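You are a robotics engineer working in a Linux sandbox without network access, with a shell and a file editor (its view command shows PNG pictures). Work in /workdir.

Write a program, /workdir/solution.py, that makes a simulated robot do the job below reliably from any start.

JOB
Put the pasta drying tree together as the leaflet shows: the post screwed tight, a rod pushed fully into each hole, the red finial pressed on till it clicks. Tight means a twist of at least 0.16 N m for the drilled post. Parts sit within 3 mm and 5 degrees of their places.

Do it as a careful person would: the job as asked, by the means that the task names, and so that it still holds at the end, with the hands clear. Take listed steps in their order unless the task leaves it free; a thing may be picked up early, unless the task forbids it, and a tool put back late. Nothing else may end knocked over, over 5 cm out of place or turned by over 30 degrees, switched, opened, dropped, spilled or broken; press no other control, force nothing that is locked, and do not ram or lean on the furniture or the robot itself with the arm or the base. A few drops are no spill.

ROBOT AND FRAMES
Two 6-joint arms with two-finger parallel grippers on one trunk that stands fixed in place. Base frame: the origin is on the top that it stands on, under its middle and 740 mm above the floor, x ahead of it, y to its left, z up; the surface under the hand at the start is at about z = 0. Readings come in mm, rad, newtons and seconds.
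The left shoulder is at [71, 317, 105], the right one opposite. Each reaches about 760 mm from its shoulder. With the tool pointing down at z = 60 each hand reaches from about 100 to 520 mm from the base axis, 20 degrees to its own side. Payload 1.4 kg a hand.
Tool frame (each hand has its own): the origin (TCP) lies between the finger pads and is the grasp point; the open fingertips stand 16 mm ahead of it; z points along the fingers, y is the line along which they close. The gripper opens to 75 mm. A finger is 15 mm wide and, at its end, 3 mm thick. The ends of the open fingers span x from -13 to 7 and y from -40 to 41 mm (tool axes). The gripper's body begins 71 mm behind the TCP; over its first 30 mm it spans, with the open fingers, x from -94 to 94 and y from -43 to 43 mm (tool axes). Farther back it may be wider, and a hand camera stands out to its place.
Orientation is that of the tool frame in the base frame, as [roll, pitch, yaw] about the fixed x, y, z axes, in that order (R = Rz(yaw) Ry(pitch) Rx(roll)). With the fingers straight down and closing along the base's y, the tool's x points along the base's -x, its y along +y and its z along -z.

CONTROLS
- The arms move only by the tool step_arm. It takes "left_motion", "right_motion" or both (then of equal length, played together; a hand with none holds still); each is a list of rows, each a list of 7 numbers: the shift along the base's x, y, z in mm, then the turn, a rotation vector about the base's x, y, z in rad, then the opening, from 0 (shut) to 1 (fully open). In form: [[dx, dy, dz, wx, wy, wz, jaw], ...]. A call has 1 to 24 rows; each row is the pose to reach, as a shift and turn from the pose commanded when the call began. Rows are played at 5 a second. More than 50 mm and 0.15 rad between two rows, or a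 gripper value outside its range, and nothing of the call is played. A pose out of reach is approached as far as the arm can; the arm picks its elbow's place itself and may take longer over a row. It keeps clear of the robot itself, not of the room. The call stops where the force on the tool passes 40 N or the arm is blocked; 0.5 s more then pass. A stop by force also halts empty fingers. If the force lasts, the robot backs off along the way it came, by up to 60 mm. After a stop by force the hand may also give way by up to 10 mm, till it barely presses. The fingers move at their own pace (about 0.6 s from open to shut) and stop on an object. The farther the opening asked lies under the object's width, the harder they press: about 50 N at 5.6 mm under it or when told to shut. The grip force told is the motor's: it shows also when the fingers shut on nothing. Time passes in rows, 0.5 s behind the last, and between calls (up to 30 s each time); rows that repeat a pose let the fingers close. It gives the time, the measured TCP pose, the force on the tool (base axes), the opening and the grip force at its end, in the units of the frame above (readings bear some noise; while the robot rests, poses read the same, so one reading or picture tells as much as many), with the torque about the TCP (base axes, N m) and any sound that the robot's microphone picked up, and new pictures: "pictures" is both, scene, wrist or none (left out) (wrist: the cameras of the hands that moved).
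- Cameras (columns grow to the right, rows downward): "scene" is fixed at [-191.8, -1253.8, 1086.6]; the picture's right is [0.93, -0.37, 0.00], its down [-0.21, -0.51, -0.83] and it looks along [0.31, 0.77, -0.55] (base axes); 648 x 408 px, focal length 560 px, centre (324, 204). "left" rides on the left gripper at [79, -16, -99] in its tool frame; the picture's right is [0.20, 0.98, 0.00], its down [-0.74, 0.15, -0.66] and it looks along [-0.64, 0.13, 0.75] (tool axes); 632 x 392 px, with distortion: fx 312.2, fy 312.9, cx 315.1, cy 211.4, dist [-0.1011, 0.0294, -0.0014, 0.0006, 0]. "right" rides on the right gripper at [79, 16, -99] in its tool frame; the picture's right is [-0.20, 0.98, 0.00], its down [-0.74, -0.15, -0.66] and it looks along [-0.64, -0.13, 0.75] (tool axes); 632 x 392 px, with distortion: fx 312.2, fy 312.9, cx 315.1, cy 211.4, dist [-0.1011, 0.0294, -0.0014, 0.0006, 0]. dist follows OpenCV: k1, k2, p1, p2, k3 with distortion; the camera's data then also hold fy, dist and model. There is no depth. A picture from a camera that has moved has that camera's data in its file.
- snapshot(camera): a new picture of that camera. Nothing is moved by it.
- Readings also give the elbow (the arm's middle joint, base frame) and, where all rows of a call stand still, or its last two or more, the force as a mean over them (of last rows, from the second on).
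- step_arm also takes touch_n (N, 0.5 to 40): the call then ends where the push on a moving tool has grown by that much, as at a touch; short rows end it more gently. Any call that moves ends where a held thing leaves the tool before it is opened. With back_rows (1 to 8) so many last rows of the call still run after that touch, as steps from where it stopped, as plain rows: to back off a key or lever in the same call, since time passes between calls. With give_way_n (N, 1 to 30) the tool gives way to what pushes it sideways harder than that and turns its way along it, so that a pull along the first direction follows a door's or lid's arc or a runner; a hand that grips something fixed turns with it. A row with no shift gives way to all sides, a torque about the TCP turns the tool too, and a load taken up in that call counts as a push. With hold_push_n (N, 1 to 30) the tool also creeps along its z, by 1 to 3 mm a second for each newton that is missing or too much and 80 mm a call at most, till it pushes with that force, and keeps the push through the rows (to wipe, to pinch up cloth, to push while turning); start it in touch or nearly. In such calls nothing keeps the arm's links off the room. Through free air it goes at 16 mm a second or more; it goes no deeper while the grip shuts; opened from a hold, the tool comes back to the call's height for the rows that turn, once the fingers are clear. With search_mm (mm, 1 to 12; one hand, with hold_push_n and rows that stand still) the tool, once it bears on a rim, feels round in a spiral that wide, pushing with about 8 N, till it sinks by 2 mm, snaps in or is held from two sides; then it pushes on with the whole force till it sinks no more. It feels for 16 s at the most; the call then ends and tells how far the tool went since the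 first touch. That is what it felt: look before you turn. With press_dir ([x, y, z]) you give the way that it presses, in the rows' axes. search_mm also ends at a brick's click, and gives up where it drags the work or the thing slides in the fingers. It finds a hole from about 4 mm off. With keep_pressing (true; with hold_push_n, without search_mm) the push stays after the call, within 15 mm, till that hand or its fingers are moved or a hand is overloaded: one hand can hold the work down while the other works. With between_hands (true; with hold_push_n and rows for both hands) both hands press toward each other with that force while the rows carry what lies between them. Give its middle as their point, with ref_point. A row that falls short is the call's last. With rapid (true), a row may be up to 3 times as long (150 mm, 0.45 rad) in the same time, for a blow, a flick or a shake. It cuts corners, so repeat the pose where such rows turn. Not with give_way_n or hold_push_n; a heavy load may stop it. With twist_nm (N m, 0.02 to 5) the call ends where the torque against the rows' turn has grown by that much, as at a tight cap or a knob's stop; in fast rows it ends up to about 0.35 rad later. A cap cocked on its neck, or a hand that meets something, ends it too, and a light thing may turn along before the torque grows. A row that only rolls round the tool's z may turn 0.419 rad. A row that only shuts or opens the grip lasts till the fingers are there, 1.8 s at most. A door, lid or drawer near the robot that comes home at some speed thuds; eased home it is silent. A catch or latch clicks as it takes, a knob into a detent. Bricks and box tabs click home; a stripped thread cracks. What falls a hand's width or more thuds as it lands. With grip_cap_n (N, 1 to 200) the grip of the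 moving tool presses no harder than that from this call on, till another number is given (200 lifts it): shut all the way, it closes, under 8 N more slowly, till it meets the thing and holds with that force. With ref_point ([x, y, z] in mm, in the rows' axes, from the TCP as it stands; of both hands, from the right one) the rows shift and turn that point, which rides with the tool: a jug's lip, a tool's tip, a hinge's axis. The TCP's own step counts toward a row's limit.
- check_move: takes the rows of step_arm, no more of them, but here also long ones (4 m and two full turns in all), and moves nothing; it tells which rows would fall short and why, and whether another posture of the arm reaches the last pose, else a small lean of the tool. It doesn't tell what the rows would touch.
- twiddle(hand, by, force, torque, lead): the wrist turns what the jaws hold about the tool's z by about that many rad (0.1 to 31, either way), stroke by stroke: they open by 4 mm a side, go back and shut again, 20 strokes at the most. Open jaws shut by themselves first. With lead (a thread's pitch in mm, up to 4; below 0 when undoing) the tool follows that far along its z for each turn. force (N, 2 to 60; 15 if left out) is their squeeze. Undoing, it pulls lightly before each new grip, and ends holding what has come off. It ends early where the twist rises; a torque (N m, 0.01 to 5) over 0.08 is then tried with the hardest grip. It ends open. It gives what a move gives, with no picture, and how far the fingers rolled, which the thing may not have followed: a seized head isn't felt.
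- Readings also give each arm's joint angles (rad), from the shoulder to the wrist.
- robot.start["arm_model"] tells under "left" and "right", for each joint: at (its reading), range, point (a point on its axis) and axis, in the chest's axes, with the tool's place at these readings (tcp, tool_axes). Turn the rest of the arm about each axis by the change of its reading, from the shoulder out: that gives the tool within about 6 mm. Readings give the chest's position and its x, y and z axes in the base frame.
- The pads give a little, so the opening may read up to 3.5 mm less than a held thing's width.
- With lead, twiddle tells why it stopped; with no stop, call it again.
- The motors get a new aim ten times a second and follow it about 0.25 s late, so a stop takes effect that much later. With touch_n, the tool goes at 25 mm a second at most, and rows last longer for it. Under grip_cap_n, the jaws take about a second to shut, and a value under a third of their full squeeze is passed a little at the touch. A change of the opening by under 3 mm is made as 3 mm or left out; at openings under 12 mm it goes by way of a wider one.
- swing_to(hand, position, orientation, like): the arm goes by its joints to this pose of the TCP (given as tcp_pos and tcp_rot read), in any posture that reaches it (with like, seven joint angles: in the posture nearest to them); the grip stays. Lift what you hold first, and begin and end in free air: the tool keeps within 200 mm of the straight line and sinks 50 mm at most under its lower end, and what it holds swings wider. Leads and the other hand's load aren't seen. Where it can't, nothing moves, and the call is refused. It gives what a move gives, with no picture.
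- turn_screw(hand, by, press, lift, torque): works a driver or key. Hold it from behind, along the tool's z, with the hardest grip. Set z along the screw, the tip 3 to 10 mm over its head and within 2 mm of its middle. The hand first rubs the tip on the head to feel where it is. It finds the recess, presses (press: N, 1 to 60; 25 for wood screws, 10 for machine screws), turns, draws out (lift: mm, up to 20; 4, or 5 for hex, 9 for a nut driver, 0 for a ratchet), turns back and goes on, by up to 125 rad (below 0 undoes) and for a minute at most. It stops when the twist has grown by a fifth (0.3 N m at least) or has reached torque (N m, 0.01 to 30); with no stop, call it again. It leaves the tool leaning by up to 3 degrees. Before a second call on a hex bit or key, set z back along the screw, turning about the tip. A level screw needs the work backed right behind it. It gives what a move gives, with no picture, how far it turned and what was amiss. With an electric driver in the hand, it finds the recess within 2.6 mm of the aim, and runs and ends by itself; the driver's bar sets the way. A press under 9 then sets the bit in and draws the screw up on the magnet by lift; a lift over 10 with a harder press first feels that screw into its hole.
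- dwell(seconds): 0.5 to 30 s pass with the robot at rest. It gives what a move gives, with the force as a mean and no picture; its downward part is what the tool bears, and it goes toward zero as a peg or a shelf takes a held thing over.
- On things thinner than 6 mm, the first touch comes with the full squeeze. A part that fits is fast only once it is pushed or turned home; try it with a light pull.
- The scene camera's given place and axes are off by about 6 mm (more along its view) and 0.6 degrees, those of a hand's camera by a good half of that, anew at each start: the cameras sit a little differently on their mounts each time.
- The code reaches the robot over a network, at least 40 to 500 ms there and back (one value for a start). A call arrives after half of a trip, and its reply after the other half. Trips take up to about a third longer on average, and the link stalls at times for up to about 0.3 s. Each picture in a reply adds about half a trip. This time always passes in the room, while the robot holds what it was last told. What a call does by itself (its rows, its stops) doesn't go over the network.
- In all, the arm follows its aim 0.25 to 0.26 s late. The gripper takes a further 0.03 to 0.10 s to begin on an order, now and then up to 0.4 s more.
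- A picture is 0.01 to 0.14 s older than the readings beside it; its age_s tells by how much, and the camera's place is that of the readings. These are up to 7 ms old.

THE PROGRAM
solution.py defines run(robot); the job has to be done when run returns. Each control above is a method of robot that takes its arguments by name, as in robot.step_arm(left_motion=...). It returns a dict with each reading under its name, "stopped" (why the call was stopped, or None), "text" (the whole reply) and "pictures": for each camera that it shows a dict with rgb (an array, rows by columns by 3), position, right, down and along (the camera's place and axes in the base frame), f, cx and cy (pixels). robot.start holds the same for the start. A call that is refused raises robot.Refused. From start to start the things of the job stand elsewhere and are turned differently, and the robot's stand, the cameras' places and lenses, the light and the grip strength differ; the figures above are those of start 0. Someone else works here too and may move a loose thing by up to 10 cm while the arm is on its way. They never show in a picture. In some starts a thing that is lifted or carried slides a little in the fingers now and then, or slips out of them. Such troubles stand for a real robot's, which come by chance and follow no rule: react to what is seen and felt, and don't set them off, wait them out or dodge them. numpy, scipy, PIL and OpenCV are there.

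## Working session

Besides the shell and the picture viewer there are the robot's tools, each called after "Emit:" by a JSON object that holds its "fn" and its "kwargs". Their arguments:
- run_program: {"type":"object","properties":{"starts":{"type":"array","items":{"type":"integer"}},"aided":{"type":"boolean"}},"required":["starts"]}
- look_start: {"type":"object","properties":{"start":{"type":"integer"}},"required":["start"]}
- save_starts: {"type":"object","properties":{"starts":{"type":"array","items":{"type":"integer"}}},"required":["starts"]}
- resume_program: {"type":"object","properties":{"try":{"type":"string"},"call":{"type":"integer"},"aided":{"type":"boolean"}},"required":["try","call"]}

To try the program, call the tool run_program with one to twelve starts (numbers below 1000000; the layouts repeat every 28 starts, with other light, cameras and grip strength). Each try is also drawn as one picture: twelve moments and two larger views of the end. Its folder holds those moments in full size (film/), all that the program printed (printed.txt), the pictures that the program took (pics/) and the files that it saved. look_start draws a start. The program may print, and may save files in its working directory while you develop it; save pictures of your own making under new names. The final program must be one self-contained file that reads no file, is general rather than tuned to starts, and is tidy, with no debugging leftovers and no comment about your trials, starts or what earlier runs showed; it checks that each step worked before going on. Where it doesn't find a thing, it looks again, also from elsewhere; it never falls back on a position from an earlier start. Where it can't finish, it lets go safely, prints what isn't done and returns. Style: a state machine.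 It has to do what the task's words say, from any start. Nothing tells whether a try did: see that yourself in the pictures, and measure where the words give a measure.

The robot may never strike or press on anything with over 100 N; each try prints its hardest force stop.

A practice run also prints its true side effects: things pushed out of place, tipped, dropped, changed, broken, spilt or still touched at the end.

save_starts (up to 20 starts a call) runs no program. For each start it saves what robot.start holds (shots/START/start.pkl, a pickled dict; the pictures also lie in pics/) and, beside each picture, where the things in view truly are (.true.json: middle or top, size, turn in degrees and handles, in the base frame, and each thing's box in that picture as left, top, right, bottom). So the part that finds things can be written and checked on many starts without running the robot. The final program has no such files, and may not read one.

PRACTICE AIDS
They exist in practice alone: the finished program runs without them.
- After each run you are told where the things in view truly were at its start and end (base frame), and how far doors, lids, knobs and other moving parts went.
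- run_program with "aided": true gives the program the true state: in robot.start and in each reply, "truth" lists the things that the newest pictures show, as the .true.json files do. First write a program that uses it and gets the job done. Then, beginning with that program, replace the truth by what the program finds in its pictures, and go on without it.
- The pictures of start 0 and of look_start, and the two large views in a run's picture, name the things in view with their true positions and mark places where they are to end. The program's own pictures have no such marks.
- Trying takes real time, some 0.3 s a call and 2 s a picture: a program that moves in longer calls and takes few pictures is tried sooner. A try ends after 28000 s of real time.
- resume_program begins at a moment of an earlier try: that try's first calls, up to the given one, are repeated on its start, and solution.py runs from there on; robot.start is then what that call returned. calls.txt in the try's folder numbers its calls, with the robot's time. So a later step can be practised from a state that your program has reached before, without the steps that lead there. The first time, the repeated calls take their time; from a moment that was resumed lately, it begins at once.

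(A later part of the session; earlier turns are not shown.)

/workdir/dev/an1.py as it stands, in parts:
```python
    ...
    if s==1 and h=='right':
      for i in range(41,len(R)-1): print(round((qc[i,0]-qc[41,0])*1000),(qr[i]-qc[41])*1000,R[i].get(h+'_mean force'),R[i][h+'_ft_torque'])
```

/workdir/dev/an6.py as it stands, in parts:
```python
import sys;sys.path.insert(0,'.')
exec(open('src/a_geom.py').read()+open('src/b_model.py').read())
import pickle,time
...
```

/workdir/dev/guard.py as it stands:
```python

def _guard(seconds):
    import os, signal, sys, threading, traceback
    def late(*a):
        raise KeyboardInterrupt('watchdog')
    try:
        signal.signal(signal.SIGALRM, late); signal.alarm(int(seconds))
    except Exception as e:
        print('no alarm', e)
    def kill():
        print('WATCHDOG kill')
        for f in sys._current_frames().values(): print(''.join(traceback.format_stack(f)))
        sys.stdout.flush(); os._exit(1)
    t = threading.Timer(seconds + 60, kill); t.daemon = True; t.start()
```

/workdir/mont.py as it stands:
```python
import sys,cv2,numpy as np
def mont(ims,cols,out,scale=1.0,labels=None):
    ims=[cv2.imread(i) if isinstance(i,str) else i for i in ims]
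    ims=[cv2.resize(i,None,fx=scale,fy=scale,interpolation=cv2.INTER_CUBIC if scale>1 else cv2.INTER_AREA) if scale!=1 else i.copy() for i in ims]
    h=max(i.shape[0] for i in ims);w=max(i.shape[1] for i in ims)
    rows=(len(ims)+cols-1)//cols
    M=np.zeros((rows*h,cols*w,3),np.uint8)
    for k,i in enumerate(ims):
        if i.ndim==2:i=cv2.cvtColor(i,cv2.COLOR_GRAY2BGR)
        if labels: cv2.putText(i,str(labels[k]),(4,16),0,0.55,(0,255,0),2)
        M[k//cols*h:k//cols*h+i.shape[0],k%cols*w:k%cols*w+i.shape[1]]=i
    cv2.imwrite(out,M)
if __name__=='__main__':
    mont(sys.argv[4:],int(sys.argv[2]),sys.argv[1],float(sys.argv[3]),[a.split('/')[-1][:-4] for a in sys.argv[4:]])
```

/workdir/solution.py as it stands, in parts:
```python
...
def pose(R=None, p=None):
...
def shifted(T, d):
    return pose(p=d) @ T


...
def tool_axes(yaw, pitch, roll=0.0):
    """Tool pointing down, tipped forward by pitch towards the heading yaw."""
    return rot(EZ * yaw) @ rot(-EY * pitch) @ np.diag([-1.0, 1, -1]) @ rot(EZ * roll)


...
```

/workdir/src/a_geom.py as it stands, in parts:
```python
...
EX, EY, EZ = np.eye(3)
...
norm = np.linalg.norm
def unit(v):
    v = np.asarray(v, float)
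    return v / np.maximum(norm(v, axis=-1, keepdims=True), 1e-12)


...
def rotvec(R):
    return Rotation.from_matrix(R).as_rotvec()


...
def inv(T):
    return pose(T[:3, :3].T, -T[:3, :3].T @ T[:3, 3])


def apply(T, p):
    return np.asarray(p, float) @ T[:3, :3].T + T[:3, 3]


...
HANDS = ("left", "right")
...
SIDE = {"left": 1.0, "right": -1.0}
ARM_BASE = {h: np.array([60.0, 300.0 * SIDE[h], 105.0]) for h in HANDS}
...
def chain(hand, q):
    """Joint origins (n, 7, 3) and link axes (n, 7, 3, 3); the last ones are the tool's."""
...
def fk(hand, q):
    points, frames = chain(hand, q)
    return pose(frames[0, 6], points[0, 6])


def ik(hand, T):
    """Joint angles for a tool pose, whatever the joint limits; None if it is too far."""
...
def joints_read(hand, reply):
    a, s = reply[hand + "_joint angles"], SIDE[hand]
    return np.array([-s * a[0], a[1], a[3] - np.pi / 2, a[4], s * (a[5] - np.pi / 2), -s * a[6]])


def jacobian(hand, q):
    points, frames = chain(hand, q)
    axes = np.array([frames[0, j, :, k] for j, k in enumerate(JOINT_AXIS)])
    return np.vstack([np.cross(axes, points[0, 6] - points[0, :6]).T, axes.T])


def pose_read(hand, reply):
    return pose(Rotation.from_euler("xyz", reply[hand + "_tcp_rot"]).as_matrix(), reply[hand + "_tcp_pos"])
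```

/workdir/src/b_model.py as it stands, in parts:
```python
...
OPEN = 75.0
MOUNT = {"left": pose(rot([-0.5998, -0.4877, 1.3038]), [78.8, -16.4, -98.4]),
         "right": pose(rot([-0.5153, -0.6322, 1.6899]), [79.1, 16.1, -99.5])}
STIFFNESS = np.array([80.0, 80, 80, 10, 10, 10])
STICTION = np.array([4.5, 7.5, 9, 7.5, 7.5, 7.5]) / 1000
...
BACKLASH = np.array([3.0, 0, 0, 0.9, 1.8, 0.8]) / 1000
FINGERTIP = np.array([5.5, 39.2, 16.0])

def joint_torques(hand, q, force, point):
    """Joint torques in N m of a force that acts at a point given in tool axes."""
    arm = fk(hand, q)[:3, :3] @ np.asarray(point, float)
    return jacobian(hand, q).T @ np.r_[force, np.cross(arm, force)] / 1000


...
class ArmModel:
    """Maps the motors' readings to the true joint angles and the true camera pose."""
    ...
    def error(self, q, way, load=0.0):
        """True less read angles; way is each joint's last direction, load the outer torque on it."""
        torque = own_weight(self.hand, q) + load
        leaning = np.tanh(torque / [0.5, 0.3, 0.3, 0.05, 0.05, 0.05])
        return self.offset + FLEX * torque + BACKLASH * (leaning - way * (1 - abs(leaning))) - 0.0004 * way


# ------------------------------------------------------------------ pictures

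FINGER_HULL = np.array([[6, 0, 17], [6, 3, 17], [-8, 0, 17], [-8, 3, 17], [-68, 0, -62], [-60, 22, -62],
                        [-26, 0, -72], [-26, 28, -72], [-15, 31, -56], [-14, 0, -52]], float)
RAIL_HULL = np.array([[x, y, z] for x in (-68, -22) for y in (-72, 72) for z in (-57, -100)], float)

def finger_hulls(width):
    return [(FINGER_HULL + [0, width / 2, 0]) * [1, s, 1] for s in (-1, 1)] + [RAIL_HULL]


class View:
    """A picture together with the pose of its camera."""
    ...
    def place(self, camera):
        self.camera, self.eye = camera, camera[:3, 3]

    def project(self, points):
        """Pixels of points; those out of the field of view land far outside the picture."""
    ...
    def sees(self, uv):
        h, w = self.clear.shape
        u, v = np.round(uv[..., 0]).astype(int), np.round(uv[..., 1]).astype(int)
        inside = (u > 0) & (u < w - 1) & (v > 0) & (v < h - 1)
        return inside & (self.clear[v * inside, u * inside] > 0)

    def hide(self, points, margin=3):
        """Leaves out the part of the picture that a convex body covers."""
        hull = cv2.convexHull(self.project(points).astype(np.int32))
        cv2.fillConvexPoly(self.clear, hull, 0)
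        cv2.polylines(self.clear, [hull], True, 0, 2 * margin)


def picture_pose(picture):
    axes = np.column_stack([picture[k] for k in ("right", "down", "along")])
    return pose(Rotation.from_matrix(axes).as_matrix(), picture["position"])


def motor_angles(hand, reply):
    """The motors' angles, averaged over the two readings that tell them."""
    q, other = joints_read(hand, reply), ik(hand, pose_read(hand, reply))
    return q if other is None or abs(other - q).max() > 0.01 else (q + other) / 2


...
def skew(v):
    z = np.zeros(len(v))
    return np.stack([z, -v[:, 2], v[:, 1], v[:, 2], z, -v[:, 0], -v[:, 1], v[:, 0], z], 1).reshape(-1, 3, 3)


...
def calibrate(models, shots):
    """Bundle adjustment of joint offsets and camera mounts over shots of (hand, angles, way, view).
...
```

View /workdir/v/a.png

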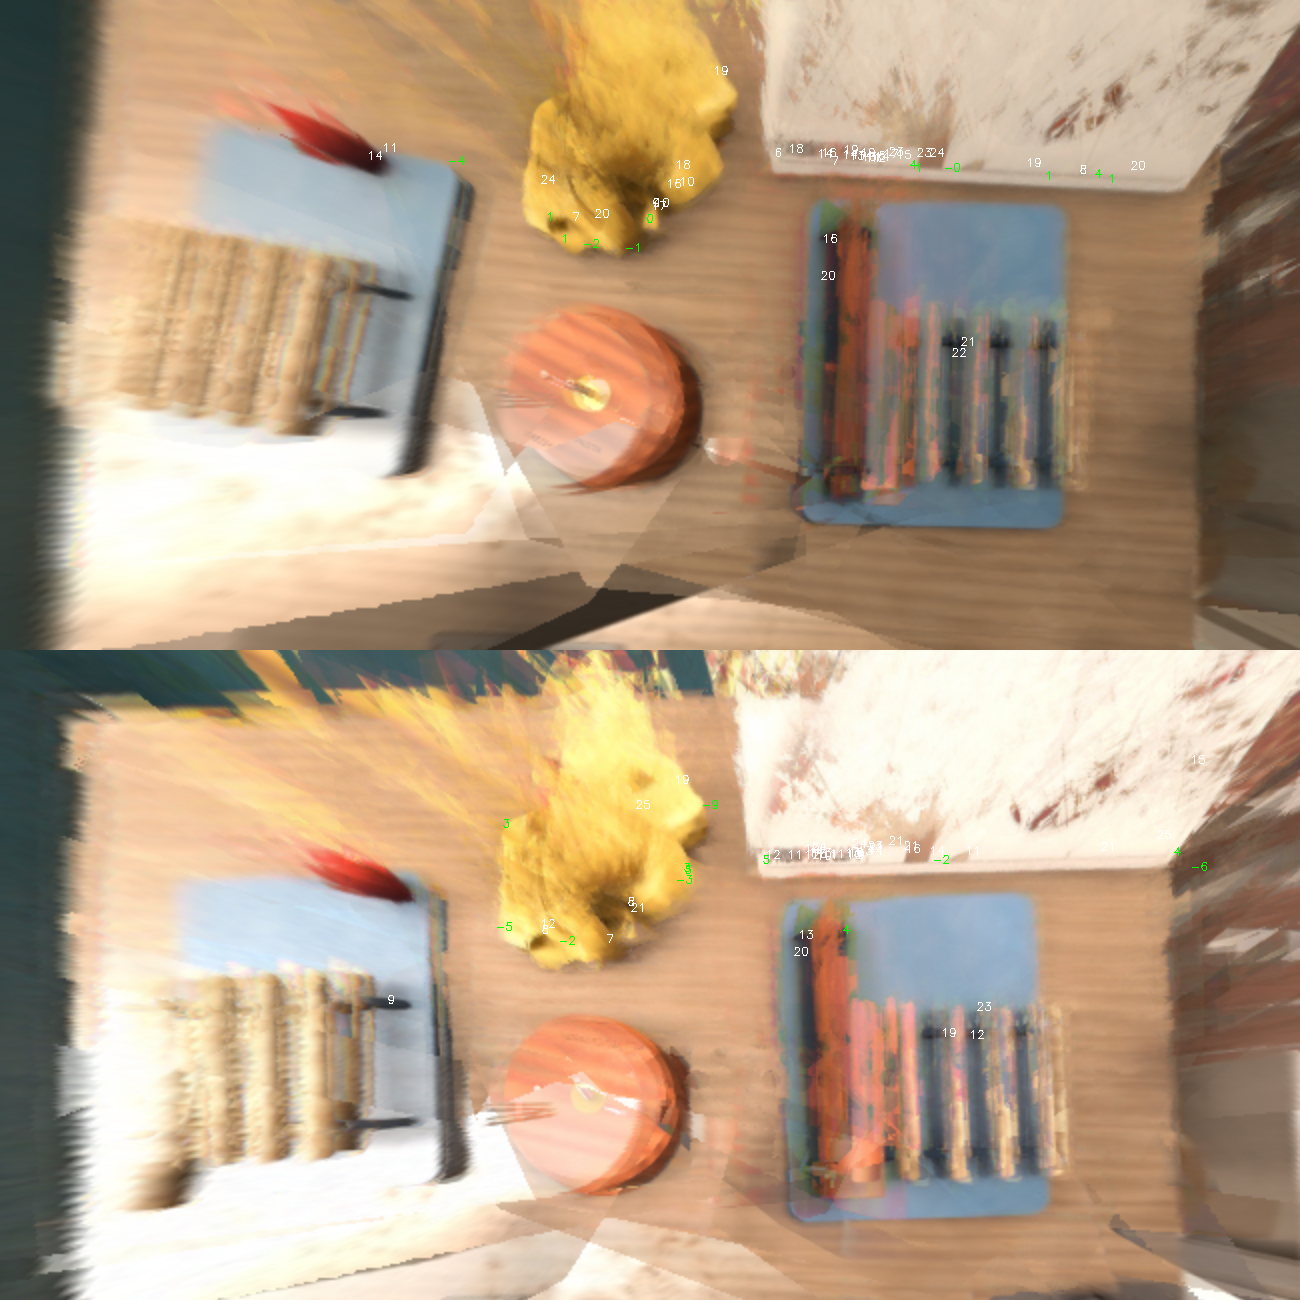

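```bash
cd /workdir
python3 - <<'E'
s=open('src/b_model.py').read()
s=s.replace("""[-66, 0, -62], [-60, 22, -62],
                        [-18, 0, -72], [-20, 25, -72], [-16, 25, -50], [-14, 0, -52]], float)""","""[-68, 0, -62], [-60, 22, -62],
                        [-26, 0, -72], [-26, 28, -72], [-15, 31, -56], [-14, 0, -52]], float)""")
s=s.replace("for x in (-75, -17) for y in (-66, 66) for z in (-64, -110)]","for x in (-68, -22) for y in (-72, 72) for z in (-57, -100)]")
s=s.replace("FINGERTIP = np.array([5.0, 39.2, 16.0])","FINGERTIP = np.array([5.5, 39.2, 16.0])")
open('src/b_model.py','w').write(s)
E
cat > src/c_motion.py <<'E'


# -------------------------------------------------------- keeping arms clear

def body_spheres():
    """Spheres round an arm's links as rows of link, centre in the link's axes, radius."""
    rows = [(1, 0, 0, z, 48) for z in (60, 110, 160, 210, 264)]
    rows += [(2, x, 0, 60, 44) for x in (10, 60, 110, 160, 205, 245)]
    rows += [(3, 35, 0, 10, 44), (3, 74, 0, 45, 42), (3, 74, 0, 0, 42), (5, 40, 0, 0, 38)]
    rows += [(6, -44, y, -82, 29) for y in (-25, 0, 25)]
    rows += [(6, x, 0, z, 14) for x, z in ((0, -118), (22, -116), (44, -113), (62, -111))]
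    return np.array(rows, float)


BODY = body_spheres()
FINGER = np.array([[-1, 2, 9, 8], [-7, 3, -4, 11], [-16, 5, -19, 14], [-18, 12, -40, 15], [-38, 8, -38, 15],
                   [-27, 17, -58, 18], [-52, 15, -62, 19]], float)
CAMERA_BALL = np.array([85.0, 16, -106, 27])
FIRST_FINGER_BALL = len(BODY) + 1


def arm_spheres(hand, q, width, held=()):
    """Centres (n, m, 3) and radii (m) of the spheres round an arm and what it holds."""
    fingers = [(FINGER + [0, width / 2, 0, 0]) * [1, s, 1, 1] for s in (-1, 1)]
    extra = np.vstack([CAMERA_BALL * [1, -SIDE[hand], 1, 1], *fingers, np.reshape(held, (-1, 4))])
    balls = np.vstack([BODY, np.c_[np.full(len(extra), 6), extra]])
    link = balls[:, 0].astype(int)
    points, frames = chain(hand, q)
    return points[:, link] + np.einsum("nmij,mj->nmi", frames[:, link], balls[:, 1:4]), balls[:, 4]


def beads(a, b, radius):
    """Spheres along a cylinder."""
    count = int(norm(np.subtract(b, a)) / (1.5 * radius)) + 2
    return np.c_[np.linspace(a, b, count), np.full(count, radius)]


def capsule(a, b, radius):
    return np.r_[a, b, radius].astype(float)


def capsule_gaps(points, capsules):
    """Distance of each point from the nearest capsule."""
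    gaps = np.full(points.shape[:-1], 1e4)
    for c in capsules:
        d, way = points - c[:3], c[3:6] - c[:3]
        t = np.clip(d @ way / max(way @ way, 1e-9), 0, 1)
        gaps = np.minimum(gaps, norm(d - t[..., None] * way, axis=-1) - c[6])
    return gaps


FIXTURES = [capsule([-10, 0, 0], [-10, 0, 900], 35), capsule([-10, 0, 0], [-10, 0, 40], 65)] + \
           [capsule(ARM_BASE[h] * [1, 1, 0], ARM_BASE[h], 62) for h in HANDS]


# -------------------------------------------------------------------- motion

class Trouble(Exception):
    """A step did not work out."""


class Arm:
    def __init__(self, hand, reply):
        self.hand, self.model = hand, ArmModel(hand)
        self.command = pose_read(hand, reply)
        self.jaw = float(np.clip(reply[hand + "_grip_width"], 0, OPEN))
        self.weight, self.weight_at, self.held = 0.0, np.zeros(3), np.zeros((0, 4))
        self.read(reply, True)

    def load(self, q):
        return joint_torques(self.hand, q, -EZ * self.weight, self.weight_at)

    def read(self, reply, free):
        """Takes in a reply; in free air, a lag beyond the friction means the command lies elsewhere."""
        self.motors = motor_angles(self.hand, reply)
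        self.width = reply[self.hand + "_grip_width"]
        self.force = np.array(reply.get(self.hand + "_mean force", reply[self.hand + "_force"]))
        load = self.load(self.motors)
        rest = self.motors - load / STIFFNESS
        self.aim = ik(self.hand, self.command)
        if self.aim is None:
            self.aim, self.command = rest, fk(self.hand, rest)
        lag = self.aim - rest
        excess = lag - np.clip(lag, -1.25 * STICTION, 1.25 * STICTION)
        if free:
            self.aim = self.aim - excess
            self.command = fk(self.hand, self.aim)
        self.strain = np.zeros(6) if free else -excess * STIFFNESS
        self.way = np.clip(lag / STICTION, -1, 1)
        self.q = self.motors + self.model.error(self.motors, self.way, load + self.strain)
        self.pose = fk(self.hand, self.q)

    def aim_for(self, q, way):
        """The motor command that brings the joints to the true angles q when they arrive going this way."""
        load = self.load(q)
        return q - self.model.error(q, way, load) - load / STIFFNESS + STICTION * way


def paced(hand, aims, pace):
    """Resamples a path of motor commands into rows that keep within a row's limits."""
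    fine = np.vstack([np.linspace(a, b, 8, endpoint=False) for a, b in zip(aims, aims[1:])] + [aims[-1:]])
    points, frames = chain(hand, fine)
    turns = Rotation.from_matrix(frames[1:, 6] @ frames[:-1, 6].transpose(0, 2, 1)).magnitude()
    cost = np.max([norm(np.diff(points[:, 6], axis=0), axis=1) / 42, turns / 0.135,
                   abs(np.diff(fine, axis=0)).max(1) / 0.2], 0) / pace
    total = np.r_[0, np.cumsum(cost + 1e-9)]
    steps = np.ones(int(total[-1]) + 1) if total[-1] < 1 else np.r_[0.5, np.ones(int(total[-1])), 0.5]
    marks = np.cumsum(steps) / steps.sum() * total[-1]
    return np.column_stack([np.interp(marks, total, fine[:, j]) for j in range(6)])


class Rig:
    """Both arms and their cameras, in true poses."""

    def __init__(self, robot):
        self.robot = robot
        self.arms = {h: Arm(h, robot.start) for h in HANDS}
        self.touching = set()
        self.reply = robot.start

    def take(self, reply):
        self.reply = reply
        for hand, arm in self.arms.items():
            arm.read(reply, hand not in self.touching)

    def play(self, aims, jaws=None, rest=1, **options):
        """Plays rows of motor commands for one or both hands; returns why it stopped early, or None."""
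        count = max(len(rows) for rows in aims.values()) + rest
        poses, openings = {}, {}
        for hand, rows in aims.items():
            poses[hand] = [fk(hand, rows[min(i, len(rows) - 1)]) for i in range(count)]
            wanted = np.atleast_1d((jaws or {}).get(hand, self.arms[hand].jaw))
            openings[hand] = [float(wanted[min(i, len(wanted) - 1)]) for i in range(count)]
        for part in np.array_split(np.arange(count), -(-count // 24)):
            motions = {}
            for hand in aims:
                start = self.arms[hand].command
                motions[hand + "_motion"] = [
                    np.r_[poses[hand][i][:3, 3] - start[:3, 3], rotvec(poses[hand][i][:3, :3] @ start[:3, :3].T),
                          np.clip(openings[hand][i] / OPEN, 0, 1)].tolist() for i in part]
            reply = self.robot.step_arm(**motions, **options)
            for hand in aims:
                self.arms[hand].command, self.arms[hand].jaw = poses[hand][part[-1]], openings[hand][part[-1]]
            self.take(reply)
            if reply["stopped"] or "out of reach" in reply["text"]:
                return reply["stopped"] or "out of reach"
        return None

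    def rows(self, hand, path, pace=1.0):
        """Rows of motor commands along a path of true joint angles."""
        arm = self.arms[hand]
        aims, way, last = [arm.aim], arm.way, arm.q
        for q in path:
            way = np.clip(way + (q - last) / 0.002, -1, 1)
            aims.append(arm.aim_for(q, way))
            last = q
        return paced(hand, np.array(aims), pace)

    def follow(self, hand, path, pace=1.0, jaw=None, **options):
        return self.play({hand: self.rows(hand, path, pace)}, None if jaw is None else {hand: jaw}, **options)

    def settle(self, hand, T, point=(0, 0, 0), within=1.0, tries=4):
        """Corrects the pose until a point of the tool is where T would put it."""
        arm = self.arms[hand]
        for _ in range(tries):
            if norm(apply(arm.pose, point) - apply(T, point)) < within:
                break
            self.follow(hand, [ik(hand, T)], rest=0)

    def set_jaw(self, hand, width, **options):
        self.play({hand: [self.arms[hand].aim]}, {hand: width}, rest=2, **options)
        return self.arms[hand].width

    def look(self, hand, margin=3):
        arm = self.arms[hand]
        picture = self.robot.snapshot(camera=hand)["pictures"][hand]
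        view = View(picture, arm.pose @ arm.model.mount)
        for hull in finger_hulls(arm.width):
            view.hide(apply(arm.pose, hull), margin)
        return view
E
cat > dev/poses.py <<'E'
exec(''.join(open(f'src/{n}.py').read() for n in('a_geom','b_model','c_motion')))
import pickle
np.set_printoptions(precision=2,suppress=True,linewidth=170)
pic=pickle.load(open('shots/0/start.pkl','rb'))['pictures']['left']
rng=np.random.default_rng(0)
def safe(h,q):
    c,r=arm_spheres(h,q,75);hand=c[:,11:];rr=r[11:]
    P,_=chain(h,q)
    up=min(capsule_gaps(c[i,15:],[capsule(P[i,1],P[i,2],48)]).__sub__(r[15:]).min() for i in range(len(c)))
    leaf=((hand[...,0]+rr>460+0.45*hand[...,2])&(hand[...,2]-rr<300)&(hand[...,1]<150)).any()
    return (hand[...,2]-rr).min()>105 and not ((hand[...,0]+rr>410)&(hand[...,2]-rr<135)&(hand[...,1]<350)&(hand[...,1]>-250)).any() and (c[...,1]*SIDE[h]-r).min()>25 and up>15 and (capsule_gaps(hand,FIXTURES)-rr).min()>25 and not leaf
for h in HANDS:
    xs,ys=np.meshgrid(np.arange(130,730,30.),np.arange(20,770,30.) if h=='left' else np.arange(-590,80,30.));G=np.stack([xs,ys,0*xs+20],-1).reshape(-1,3)
    G=G[(norm(G[:,:2]-ARM_BASE[h][:2],axis=1)>110)&(norm(G[:,:2]-ARM_BASE[h][:2],axis=1)<680)&((G[:,0]<570)|(h=='left'))]
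    v=View(pic,MOUNT[h])
    for hull in finger_hulls(75):v.hide(hull,8)
    C=[]
    for _ in range(30000):
        if len(C)>=1500:break
        q=rng.uniform([-1.1,-.7,-1.2,0,-1.15,-1.85],[1.5,1.0,1.0,1.42,1.15,1.85]);q[0]*=SIDE[h]
        T=fk(h,q);cam=T@MOUNT[h]
        if cam[2,2]>-.3 or cam[2,3]>480 or cam[0,2]<-.1 or not safe(h,q):continue
        v.place(cam);d=v.eye-G
        cov=v.sees(v.project(G))*np.clip((unit(d)[:,2]-.35)/.35,0,1)*np.clip((700-norm(d,axis=1))/300,0,1)
        J=jacobian(h,q);J[:3]+=np.cross(J[3:].T,cam[:3,3]-T[:3,3]).T;J=np.c_[J,np.kron(np.eye(2),cam[:3,:3])]
        K=np.eye(6);K[:3,3:]=-skew((cam[:3,3]-[300,0,200])[None])[0];J=np.c_[J,K,np.r_[cam[:3,3]-[300,0,200],0,0,0]]/np.array([.6,.6,.6,.002,.002,.002])[:,None]
        F=np.array([[x,y,z] for x,z in((560,40),(640,120),(700,220),(1500,200),(1500,0)) for y in np.arange(-450,400,80)*(1 if x<1000 else 2.5)],float)
        rich=np.clip(v.sees(v.project(F)).mean()/.35,0,1)**3
        C.append((q,cov,J.T@J*rich,rich))
    H=np.diag(1/np.array([.03]*6+[3,3,6,.0035,.0035,.003]+[5]*3+[.01]*3+[.01])**2);cv=np.zeros(len(G));sel=[]
    for k in range(16):
        sc=[np.linalg.slogdet(H+c[2])[1]+45*(1-np.exp(-(cv+c[1])/1.5)).mean() for c in C];c=C[int(np.argmax(sc))];sel.append(c);H=H+c[2];cv=cv+c[1];C=[x for x in C if abs(x[0]-c[0]).max()>.35]
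    print(h,'cover pct',np.percentile(cv,[2,10,50]),'rich',np.array([c[3] for c in sel]),np.sqrt(np.diag(np.linalg.inv(H)))[:6]*1000)
    Q=np.round([c[0] for c in sel],2);Q=np.vstack([[0,-.2,-.2,1.35,0,0],Q])
    D=np.array([[len(paced(h,np.array([a,b]),1))+(0 if safe(h,np.linspace(a,b,12)) else 100) for b in Q] for a in Q])
    best=None
    for rep in range(30):
        o=np.r_[0,1+rng.permutation(16),0];cost=lambda o:D[o[:-1],o[1:]].sum()
        for it in range(3000):
            i,j=sorted(rng.integers(1,18,2));n=o.copy();n[i:j]=n[i:j][::-1]
            if cost(n)<=cost(o):o=n
        if best is None or cost(o)<cost(best):best=o
    print(D[best[:-1],best[1:]]);print(Q[best[1:-1]].tolist(),fk(h,Q[0])[:3,3])
    pickle.dump(Q[best[1:-1]],open(f'dev/poses_{h}.pkl','wb'))
E
timeout 550 python3 dev/poses.py
```

```text
left cover pct [1.07 1.95 3.84] rich [1.   0.96 1.   1.   1.   0.96 1.   1.   0.69 1.   1.   0.   1.   1.   1.   0.  ] [7.69 1.23 2.52 2.04 0.81 3.28]
[10  9  7  6  7  6  9 11 17  7 16 11  5  8  8 10  7]
[[0.77, 0.0, -0.53, 1.34, -0.22, 1.58], [0.62, 0.12, -0.02, 1.33, 0.49, 1.77], [0.03, -0.61, 0.26, 1.29, 0.68, 1.72], [-0.66, -0.57, 0.61, 1.19, 0.91, 1.65], [-0.85, -0.18, 0.85, 0.11, 1.03, 1.81], [-0.51, 0.26, 0.09, 0.9, 1.11, 1.21], [-0.54, 0.61, -1.08, 0.81, 0.6, 1.76], [-0.46, -0.42, 0.3, 1.28, -0.04, 1.25], [-0.91, -0.58, 0.71, 0.9, -0.01, -1.24], [-0.67, -0.41, -0.01, 1.17, 0.19, -1.62], [1.39, -0.01, -0.07, 1.25, -0.81, -1.82], [0.81, -0.56, 0.44, 1.27, -1.11, -1.1], [0.35, -0.29, -0.1, 1.41, -0.6, -1.18], [-0.1, 0.41, -0.12, 1.07, -1.06, -1.08], [0.41, 0.82, -1.06, 1.36, -1.11, -0.44], [1.01, -0.29, 0.24, 1.37, -0.51, 0.48]] [333.83 300.   293.35]
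right cover pct [1.38 2.55 4.84] rich [1.   0.96 1.   1.   1.   0.96 1.   0.96 1.   0.96 1.   1.   1.   0.96 1.   1.  ] [7.69 1.23 2.36 1.72 0.72 3.26]
[ 9  7  7  7  6  6  8 21  7  5 12 11  6  4  6  6 10]
[[-0.99, -0.11, -0.12, 1.22, 0.27, -1.56], [-0.65, -0.65, -0.16, 1.34, -0.02, -1.69], [0.05, -0.47, 0.17, 1.35, -0.72, -1.64], [0.5, -0.01, 0.48, 0.56, -1.14, -1.8], [0.96, -0.33, 0.4, 1.16, -0.82, -1.64], [1.06, -0.22, -0.12, 1.37, -0.5, -1.28], [0.36, 0.49, -0.78, 1.34, 0.13, -1.73], [0.86, -0.69, 0.13, 1.3, 0.32, 1.25], [0.39, -0.25, -0.12, 1.41, 0.12, 1.26], [0.52, -0.67, 0.25, 1.37, -0.3, 1.54], [-0.41, 0.41, -0.56, 1.33, 1.07, 1.84], [0.29, -0.42, 0.94, 0.26, 1.08, 1.48], [-0.23, -0.6, 0.86, 0.61, 1.04, 1.53], [-0.52, -0.65, 0.83, 1.09, 1.09, 1.1], [-0.98, -0.46, 0.76, 1.11, 0.87, 0.36], [-0.95, 0.07, 0.04, 1.13, 0.97, 0.05]] [ 333.83 -300.    293.35]
```

```bash
cd /workdir; df -h . | tail -1; python3 - <<'E'
import pickle
s='''

# ------------------------------------------------------------ the first look

HOME = np.array([0, -0.2, -0.2, 1.35, 0, 0])
SURVEY = {
'''
for h in['left','right']:
    Q=pickle.load(open(f'dev/poses_{h}.pkl','rb')).tolist()
    s+=f'    "{h}": np.array([\n'+''.join('        '+', '.join(map(str,Q[i:i+2]))+',\n' for i in range(0,16,2))[:-2]+']),\n'
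s+='''}


def survey(rig):
    """Takes both hand cameras through varied postures over the table; returns the shots."""
    shots = []
    for stop in [dict.fromkeys(HANDS, HOME)] + [dict(zip(HANDS, qs)) for qs in zip(*SURVEY.values())] + \\
            [dict.fromkeys(HANDS, HOME)]:
        rig.play({h: rig.rows(h, np.linspace(rig.arms[h].q, stop[h], 6)[1:]) for h in HANDS})
        shots += [(h, arm.motors, arm.way, rig.look(h, 12)) for h, arm in rig.arms.items()]
    return shots
'''
open('src/d_survey.py','w').write(s)
E
cat > dev/rec.py <<'E'

import pickle, time, traceback
class Rec:
    def __init__(s, robot):
        s._r = robot; s.Refused = robot.Refused; s.start = robot.start; s.log = []; s.note('start', {}, robot.start); s.t0 = time.time()
    def note(s, name, a, r):
        r = dict(r); r['pictures'] = {c: {k: v for k, v in p.items() if k != 'rgb'} for c, p in r.get('pictures', {}).items()}
        s.log.append((name, a, r))
    def __getattr__(s, name):
        def f(**a):
            if len(s.log) > 5000: raise KeyboardInterrupt('too many calls')
            r = getattr(s._r, name)(**a); s.note(name, a, r); return r
        return f
    def save(s): pickle.dump(s.log, open('log.pkl', 'wb'))
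def extra(r): return [l for l in r['text'].split('\n') if not l.startswith(('left_', 'right_', 'chest', 'time')) and 'allow a turn' not in l]
np.set_printoptions(precision=1, suppress=True, linewidth=170)
E
cat src/[a-d]_*.py dev/guard.py dev/rec.py > solution.py; cat >> solution.py <<'E'
def run(robot):
    _guard(500);robot=Rec(robot);out=open('out.txt','w')
    try:
        rig=Rig(robot);shots=survey(rig);t=time.time()
        n=calibrate({h:a.model for h,a in rig.arms.items()},shots);print(n,t-robot.t0,time.time()-t)
        rig.take(rig.reply)
        print(robot.check_move(left_motion=[[10,0,0,0,0,0,1]])['text'],robot.check_move(left_motion=[[900,0,0,0,0,0,1]])['text'],robot.log[-3][2],file=out)
        rng=np.random.default_rng(0);a=rig.arms['left']
        T0=pose(tool_axes(-.7,1.3,0),[380,150,270])
        for k in range(4):
            T=shifted(T0,rng.normal(0,20,3));rig.follow('left',np.linspace(a.q,ik('left',T),6)[1:]);e=[(a.pose-T)[:3,3]];eq=[a.q-ik('left',T)]
            for i in range(3):
                rig.follow('left',[ik('left',T)],rest=0);e.append((a.pose-T)[:3,3]);eq.append(a.q-ik('left',T))
            print('settle',norm(e,axis=1),eq[0]*1000,eq[1]*1000,eq[3]*1000,file=out)
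        rig.follow('right',np.linspace(rig.arms['right'].q,ik('right',pose(tool_axes(.35,1.3,0),[470,-130,250])),6)[1:])
        rig.follow('left',np.linspace(a.q,ik('left',pose(tool_axes(-1.2,1.9,0),[450,20,370])),6)[1:]);v=rig.look('left')
        pickle.dump((v.camera,rig.arms['right'].q),open('side.pkl','wb'))
        robot.snapshot(camera='scene')
    finally:
        robot.save();out.close()
E
python3 -c "
from solution import *
print(ik('left',pose(tool_axes(-.7,1.3,0),[380,150,270])),ik('right',pose(tool_axes(.35,1.3,0),[470,-130,250])),ik('left',pose(tool_axes(-1.2,1.9,0),[450,20,370])))"
```

```text
/dev/vda        252G  2.0G   80G   3% /
[-0.3 -0.5  0.6  0.2 -0.4  0.1] [ 0.4 -0.2  0.5 -0.  -0.1  0. ] [-0.4  0.1  0.4 -0.9 -0.8 -0.4]
```

Emit:
{"fn": "run_program", "kwargs": {"starts": [3,8,17], "aided": true}}

```text
start 3: the program ran to its end; ended at 87 s after 76 calls; force stops 0; side effects: none; picture: runs/007_start3/film.png
truly, at the start (base frame, mm): pasta tree foot middle [363.0, 230.0, 20.0], turned 2.0 degrees; beech rod middle [311.0, 414.0, 24.0], turned 0.0 degrees; beech rod middle [451.0, 445.0, 14.0], turned 92.0 degrees; beech rod middle [311.0, 504.0, 24.0], turned 0.0 degrees; beech rod middle [311.0, 549.0, 24.0], turned 0.0 degrees; beech rod middle [311.0, 594.0, 24.0], turned 0.0 degrees; beech rod middle [323.0, -93.0, 24.0], turned 2.0 degrees; beech rod middle [324.0, -138.0, 24.0], turned 2.0 degrees; beech rod middle [326.0, -183.0, 24.0], turned 2.0 degrees; beech rod middle [327.0, -228.0, 24.0], turned 2.0 degrees; drilled post middle [364.0, -25.0, 35.0], turned -88.0 degrees; red finial middle [578.0, 444.0, 18.0], turned -135.0 degrees; right rod board middle [364.0, -121.0, 18.0], turned -88.0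 degrees; yellow t-shirt middle [598.0, 199.0, 32.0], its own corners (two of the hem, then the upper outer ends) [[519.0, 195.0, 1.0], [591.0, 203.0, 1.0], [647.0, 101.0, 1.0], [543.0, 276.0, 1.0]], the middle of its top edge [682.0, 177.0, 5.0], 21% lying open; left rod board middle [351.0, 514.0, 12.0], turned -90.0 degrees; pasta tree leaflet middle [665.0, -150.0, 133.0], turned -96.0 degrees
truly, at the end (base frame, mm): pasta tree foot middle [363.0, 230.0, 20.0], turned 2.0 degrees; beech rod middle [311.0, 414.0, 24.0], turned 0.0 degrees; beech rod middle [451.0, 445.0, 14.0], turned 92.0 degrees; beech rod middle [311.0, 504.0, 24.0], turned 0.0 degrees; beech rod middle [311.0, 549.0, 24.0], turned 0.0 degrees; beech rod middle [311.0, 594.0, 24.0], turned 0.0 degrees; beech rod middle [324.0, -138.0, 24.0], turned 2.0 degrees; beech rod middle [326.0, -183.0, 24.0], turned 2.0 degrees; beech rod middle [327.0, -228.0, 24.0], turned 2.0 degrees; drilled post middle [364.0, -25.0, 35.0], turned -88.0 degrees; red finial middle [578.0, 444.0, 18.0], turned -135.0 degrees; pasta tree leaflet middle [665.0, -150.0, 133.0], turned -96.0 degrees; right rod board middle [364.0, -121.0, 18.0], turned -88.0 degrees; yellow t-shirt middle [598.0, 199.0, 32.0], its own corners (two of the hem, then the upper outer ends) [[519.0, 195.0, 1.0], [591.0, 203.0, 1.0], [647.0, 101.0, 1.0], [543.0, 276.0, 1.0]], the middle of its top edge [682.0, 177.0, 5.0], 21% lying open
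[3440 3849] 64.56107783317566 5.729987859725952

start 8: the program ran to its end; ended at 119 s after 76 calls; force stops 0; side effects: none; picture: runs/007_start8/film.png
truly, at the start (base frame, mm): pasta tree foot middle [263.0, -108.0, 20.0], turned 64.0 degrees; beech rod middle [300.0, 156.0, 24.0], turned 0.0 degrees; beech rod middle [300.0, 201.0, 24.0], turned 0.0 degrees; beech rod middle [408.0, 215.0, 14.0], turned 87.0 degrees; beech rod middle [239.0, 267.0, 14.0], turned 21.0 degrees; beech rod middle [263.0, 356.0, 14.0], turned -19.0 degrees; beech rod middle [300.0, -346.0, 24.0], turned 0.0 degrees; beech rod middle [392.0, -387.0, 21.0], turned -175.0 degrees; beech rod middle [300.0, -436.0, 24.0], turned 0.0 degrees; beech rod middle [300.0, -481.0, 24.0], turned 0.0 degrees; drilled post middle [343.0, -279.0, 35.0], turned -90.0 degrees; left rod board middle [340.0, 255.0, 12.0], turned -90.0 degrees; right rod board middle [340.0, -375.0, 18.0], turned -90.0 degrees; pasta tree leaflet middle [633.0, -411.0, 133.0], turned -90.0 degrees; yellow t-shirt middle [548.0, -51.0, 32.0], its own corners (two of the hem, then the upper outer ends) [[469.0, -55.0, 1.0], [541.0, -47.0, 1.0], [597.0, -149.0, 1.0], [493.0, 26.0, 1.0]], the middle of its top edge [632.0, -73.0, 5.0], 21% lying open; t-shirt leaflet middle [229.0, -445.0, -123.0], turned -90.0 degrees
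truly, at the end (base frame, mm): pasta tree foot middle [263.0, -108.0, 20.0], turned 64.0 degrees; beech rod middle [300.0, 156.0, 24.0], turned 0.0 degrees; beech rod middle [300.0, 201.0, 24.0], turned 0.0 degrees; beech rod middle [239.0, 267.0, 14.0], turned 21.0 degrees; beech rod middle [263.0, 356.0, 14.0], turned -19.0 degrees; beech rod middle [300.0, -346.0, 24.0], turned 0.0 degrees; beech rod middle [392.0, -387.0, 21.0], turned -175.0 degrees; beech rod middle [300.0, -436.0, 24.0], turned 0.0 degrees; beech rod middle [300.0, -481.0, 24.0], turned 0.0 degrees; drilled post middle [343.0, -279.0, 35.0], turned -90.0 degrees; red finial middle [570.0, 189.0, 18.0], turned -45.0 degrees; yellow t-shirt middle [548.0, -51.0, 32.0], its own corners (two of the hem, then the upper outer ends) [[469.0, -55.0, 1.0], [541.0, -47.0, 1.0], [597.0, -149.0, 1.0], [493.0, 26.0, 1.0]], the middle of its top edge [632.0, -73.0, 5.0], 21% lying open; pasta tree leaflet middle [633.0, -411.0, 133.0], turned -90.0 degrees; right rod board middle [340.0, -375.0, 18.0], turned -90.0 degrees
[2692 4071] 83.41782569885254 6.154588937759399

start 17: the program ran to its end; ended at 97 s after 76 calls; force stops 0; side effects: none; picture: runs/007_start17/film.png
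truly, at the start (base frame, mm): pasta tree foot middle [317.0, 214.0, 20.0], turned 60.0 degrees; beech rod middle [400.0, 407.0, 24.0], turned -6.0 degrees; beech rod middle [405.0, 452.0, 24.0], turned -6.0 degrees; beech rod middle [409.0, 496.0, 24.0], turned -6.0 degrees; beech rod middle [414.0, 541.0, 24.0], turned -6.0 degrees; beech rod middle [418.0, 586.0, 24.0], turned -6.0 degrees; beech rod middle [325.0, -98.0, 24.0], turned 1.0 degrees; beech rod middle [326.0, -143.0, 24.0], turned 1.0 degrees; beech rod middle [326.0, -188.0, 24.0], turned 1.0 degrees; beech rod middle [327.0, -233.0, 24.0], turned 1.0 degrees; drilled post middle [367.0, -31.0, 35.0], turned -89.0 degrees; red finial middle [693.0, 400.0, 18.0], turned 18.0 degrees; right rod board middle [365.0, -127.0, 18.0], turned -89.0 degrees; left rod board middle [450.0, 502.0, 12.0], turned -96.0 degrees; pasta tree leaflet middle [681.0, -146.0, 133.0], turned -90.0 degrees
truly, at the end (base frame, mm): pasta tree foot middle [317.0, 214.0, 20.0], turned 60.0 degrees; beech rod middle [400.0, 407.0, 24.0], turned -6.0 degrees; beech rod middle [405.0, 452.0, 24.0], turned -6.0 degrees; beech rod middle [418.0, 586.0, 24.0], turned -6.0 degrees; beech rod middle [325.0, -98.0, 24.0], turned 1.0 degrees; beech rod middle [326.0, -188.0, 24.0], turned 1.0 degrees; beech rod middle [327.0, -233.0, 24.0], turned 1.0 degrees; drilled post middle [367.0, -31.0, 35.0], turned -89.0 degrees; right rod board middle [365.0, -127.0, 18.0], turned -89.0 degrees; pasta tree leaflet middle [681.0, -146.0, 133.0], turned -90.0 degrees; yellow t-shirt middle [598.0, 199.0, 32.0], its own corners (two of the hem, then the upper outer ends) [[519.0, 195.0, 1.0], [591.0, 203.0, 1.0], [647.0, 101.0, 1.0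], [543.0, 276.0, 1.0]], the middle of its top edge [682.0, 177.0, 5.0], 21% lying open
[3343 3819] 71.98808073997498 6.05981183052063
```

```bash
cd /workdir
cut -c1-600 runs/007_start3/out.txt; grep settle runs/007_start{8,17}/out.txt | cut -d: -f2; ls runs/007_start3/pics | grep png | tr '\n' ' ' | cut -c1-300
cat > dev/off.py <<'E'
import sys,glob,pickle,time,os
sys.path.insert(0,'/workdir')
exec(compile(''.join(open(f).read() for f in sorted(glob.glob('/workdir/src/[a-z]_*.py'))),'/workdir/dev/all.py','exec'))
open('/workdir/dev/all.py','w').write(''.join(open(f).read() for f in sorted(glob.glob('/workdir/src/[a-z]_*.py'))))
from mont import mont
np.set_printoptions(precision=1,suppress=True,linewidth=170)
def load_log(run,rgb=True):
    L=pickle.load(open(f'/workdir/runs/{run}/log.pkl','rb'))
    for c in('left','right','scene') if rgb else ():
        P=[r['pictures'][c] for _,_,r in L if c in r['pictures']];F=sorted(glob.glob(f'/workdir/runs/{run}/pics/*_{c}.png'),key=lambda f:int(os.path.basename(f).split('_')[0]))
        if len(P)!=len(F):print('pics mismatch',c,len(P),len(F))
        for p,f in zip(P[::-1],F[::-1]):p['rgb']=cv2.imread(f)[...,::-1]
    return L
class Replay:
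    Refused=RuntimeError
    def __init__(s,L):s.L=L;s.i=0;s.start=L[0][2]
    def __getattr__(s,k):
        def f(**a):
            s.i+=1;assert s.L[s.i][0]==k,(s.i,k,s.L[s.i][0]);return s.L[s.i][2]
        return f
def truth(L,upto=None):
    T={}
    for _,_,r in L[:upto]:
        for t in r.get('truth',[]):T[(t['name'],tuple(t.get('centre',[0])))]=t
    return list(T.values())
def show(v,pts=(),scale=1,crop=None,flip=True):
    im=cv2.resize(v.rgb[...,::-1],None,fx=scale,fy=scale,interpolation=cv2.INTER_CUBIC)
    for P,col in zip(pts,[(0,255,0),(255,0,255),(255,255,0),(0,255,255),(255,0,0)]*20):
        P=np.asarray(P);U=v.project(P) if P.shape[-1]==3 else P
        for u in U.reshape(-1,2):cv2.circle(im,tuple(np.round(((u+.5)*scale-.5)*16).astype(int)),12,col,-1,cv2.LINE_AA,4)
    if crop is not None:
        c,w=crop;u=(v.project(c)*scale).astype(int);im=cv2.getRectSubPix(im,(w,w),(float(u[0]),float(u[1])))
    return np.ascontiguousarray(im[::-1,::-1]) if flip else im
E
cat > dev/t1.py <<'E'
exec(open('dev/off.py').read())
L=load_log('007_start8');rig=Rig(Replay(L));shots=survey(rig)
mont([show(s[3]) for s in shots[::2]]+[show(s[3]) for s in shots[1::2]],6,'v/a.png',.5)
L=load_log('007_start3');C,q=pickle.load(open('runs/007_start3/side.pkl','rb'))
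ims=[]
for v in View(L[-2][2]['pictures']['left'],C),View(L[-1][2]['pictures']['scene'],picture_pose(L[-1][2]['pictures']['scene'])):
    im=cv2.resize((255*(v.rgb[...,::-1]/255)**.6).astype(np.uint8),None,fx=1.5,fy=1.5)
    for h,qq in(('right',q),('left',joints_read('left',L[-3][2])))[:1+len(ims)]:
      c,r=arm_spheres(h,qq,75)
      for p,rr in zip(c[0],r):
        u=v.project(p);cv2.circle(im,tuple((u*1.5).astype(int)),int(1.5*rr*v.f[0]/max(50,(p-v.eye)@v.camera[:3,2])),(0,255,0),1)
    ims.append(im if ims else im[::-1,::-1])
mont(ims,2,'v/b.png')
E
python3 dev/t1.py
```

```text
every row is in reach left hand would fall short: row 1 (row 1: joint 4 at its end (1 is at the shoulder); short by 740.0 mm and 0.0 rad; no clear posture reaches the last pose from here) {'stopped': None, 'text': 'taken', 'taken': '', 'truth': [{'name': 'pasta tree foot', 'centre': [363.0, 230.0, 20.0], 'size': [170.0, 170.0, 40.0], 'yaw': 2.0, 'tilt': 0, 'foot_top_z': [0.0, 40.0]}, {'name': 'beech rod', 'centre': [311.0, 414.0, 24.0], 'size': [170.0, 12.0, 12.0], 'yaw': 0.0, 'tilt': 8, 'foot_top_z': [17.0, 31.0]}, {'name': 'beech rod', 'centre': [451.0, 445.0, 14.0], 'size': [170.0, 12.0, 12
settle [1.8 2.4 0.8 0.3] [-8.3 -0.1 -3.   7.7  8.   0.7] [-3.  -1.3 -2.9  5.9 -6.2  1.3] [ 0.9 -0.8  0.9 -2.1 -0.2 -5.2]
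settle [1.3 1.6 1.1 1.9] [-5.6  1.8  1.5 -5.1  6.9 -1.2] [-3.7  2.5  1.  -0.   3.8 -0.6] [ 5.4 -0.   0.6 -0.6 -0.3  0.4]
settle [1.1 1.2 1.5 1.4] [ 2.   7.1 -6.9  2.6 -6.6 -1.1] [-0.8  4.4 -4.6  0.3 -2.2  4.4] [-8.9 -4.5  4.4 -5.1 12.7 -0. ]
settle [1.  0.3 0.2 0.9] [-2.   0.3 -0.8 -2.5 -0.2  3.7] [ 1.4 -0.2 -0.6  0.7 -2.   0.3] [-3.1 -0.6 -0.1  0.5  1.7 -2.7]
settle [3.8 1.5 1.5 1.1] [  5.3  -7.7  12.4 -30.8  -1.2  -9. ] [  1.5  -0.7  10.8 -17.2  -2.8  -2.4] [-5.3  1.  -1.   1.8  5.   2.4]
settle [3.6 1.  0.5 0.5] [-3.9  0.1 -5.2 -4.7  1.7 -4.9] [ 3.   0.4 -5.4  8.1 -4.7  5.3] [ 0.9 -0.7  1.8 -1.   0.6 -1. ]
settle [2.2 3.2 1.4 1. ] [ 0.3  0.7  5.3 -1.8 -0.8 -2.4] [-4.2  2.5  1.6  6.5  2.   1.2] [ 1.5  0.8  1.7 -0.5 -0.5  0.1]
settle [1.4 3.  4.  1.6] [-3.4  0.9  1.5 -8.   2.5 -4.4] [ 1.8  1.3  0.8  9.9 -4.7  0.7] [-2.5  1.5  0.7  3.4  5.1  2. ]
settle [3.9 1.9 2.9 2.6] [ 11.1   0.7   3.2 -19.6  -8.7 -10.5] [-1.5 -0.1  0.9 -9.  -3.   0.3] [-2.5 -0.7  1.1 -6.4 -9.1  0.6]
settle [2.7 3.5 2.8 1.1] [-4.6  6.4 -1.7  1.5 -1.1 -4.5] [-2.7  2.1  6.8 -2.  -0.3  2.4] [ 1.4 -0.3  0.1  2.6  2.   2.5]
settle [1.4 0.6 1.9 1.9] [-3.9  0.7 -2.1  7.1  2.   1.1] [-0.4  0.9  1.5 -2.3 -0.3  0. ] [ 2.7  1.1  0.3 -2.2  4.6  0.3]
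settle [2.5 2.3 1.7 1.3] [ 2.9  3.2 -2.5 -8.6 -6.6 -2. ] [-9.  -1.6 -3.1 -0.4 11.2 -2.7] [ 1.7 -0.5  1.4  2.5  0.6  4.1]
000_left.png 000_right.png 000_scene.png 002_left.png 003_right.png 006_left.png 007_right.png 009_left.png 010_right.png 013_left.png 014_right.png 016_left.png 017_right.png 020_left.png 021_right.png 023_left.png 024_right.png 027_left.png 028_right.png 031_left.png 032_right.png 034_left.png 035
```

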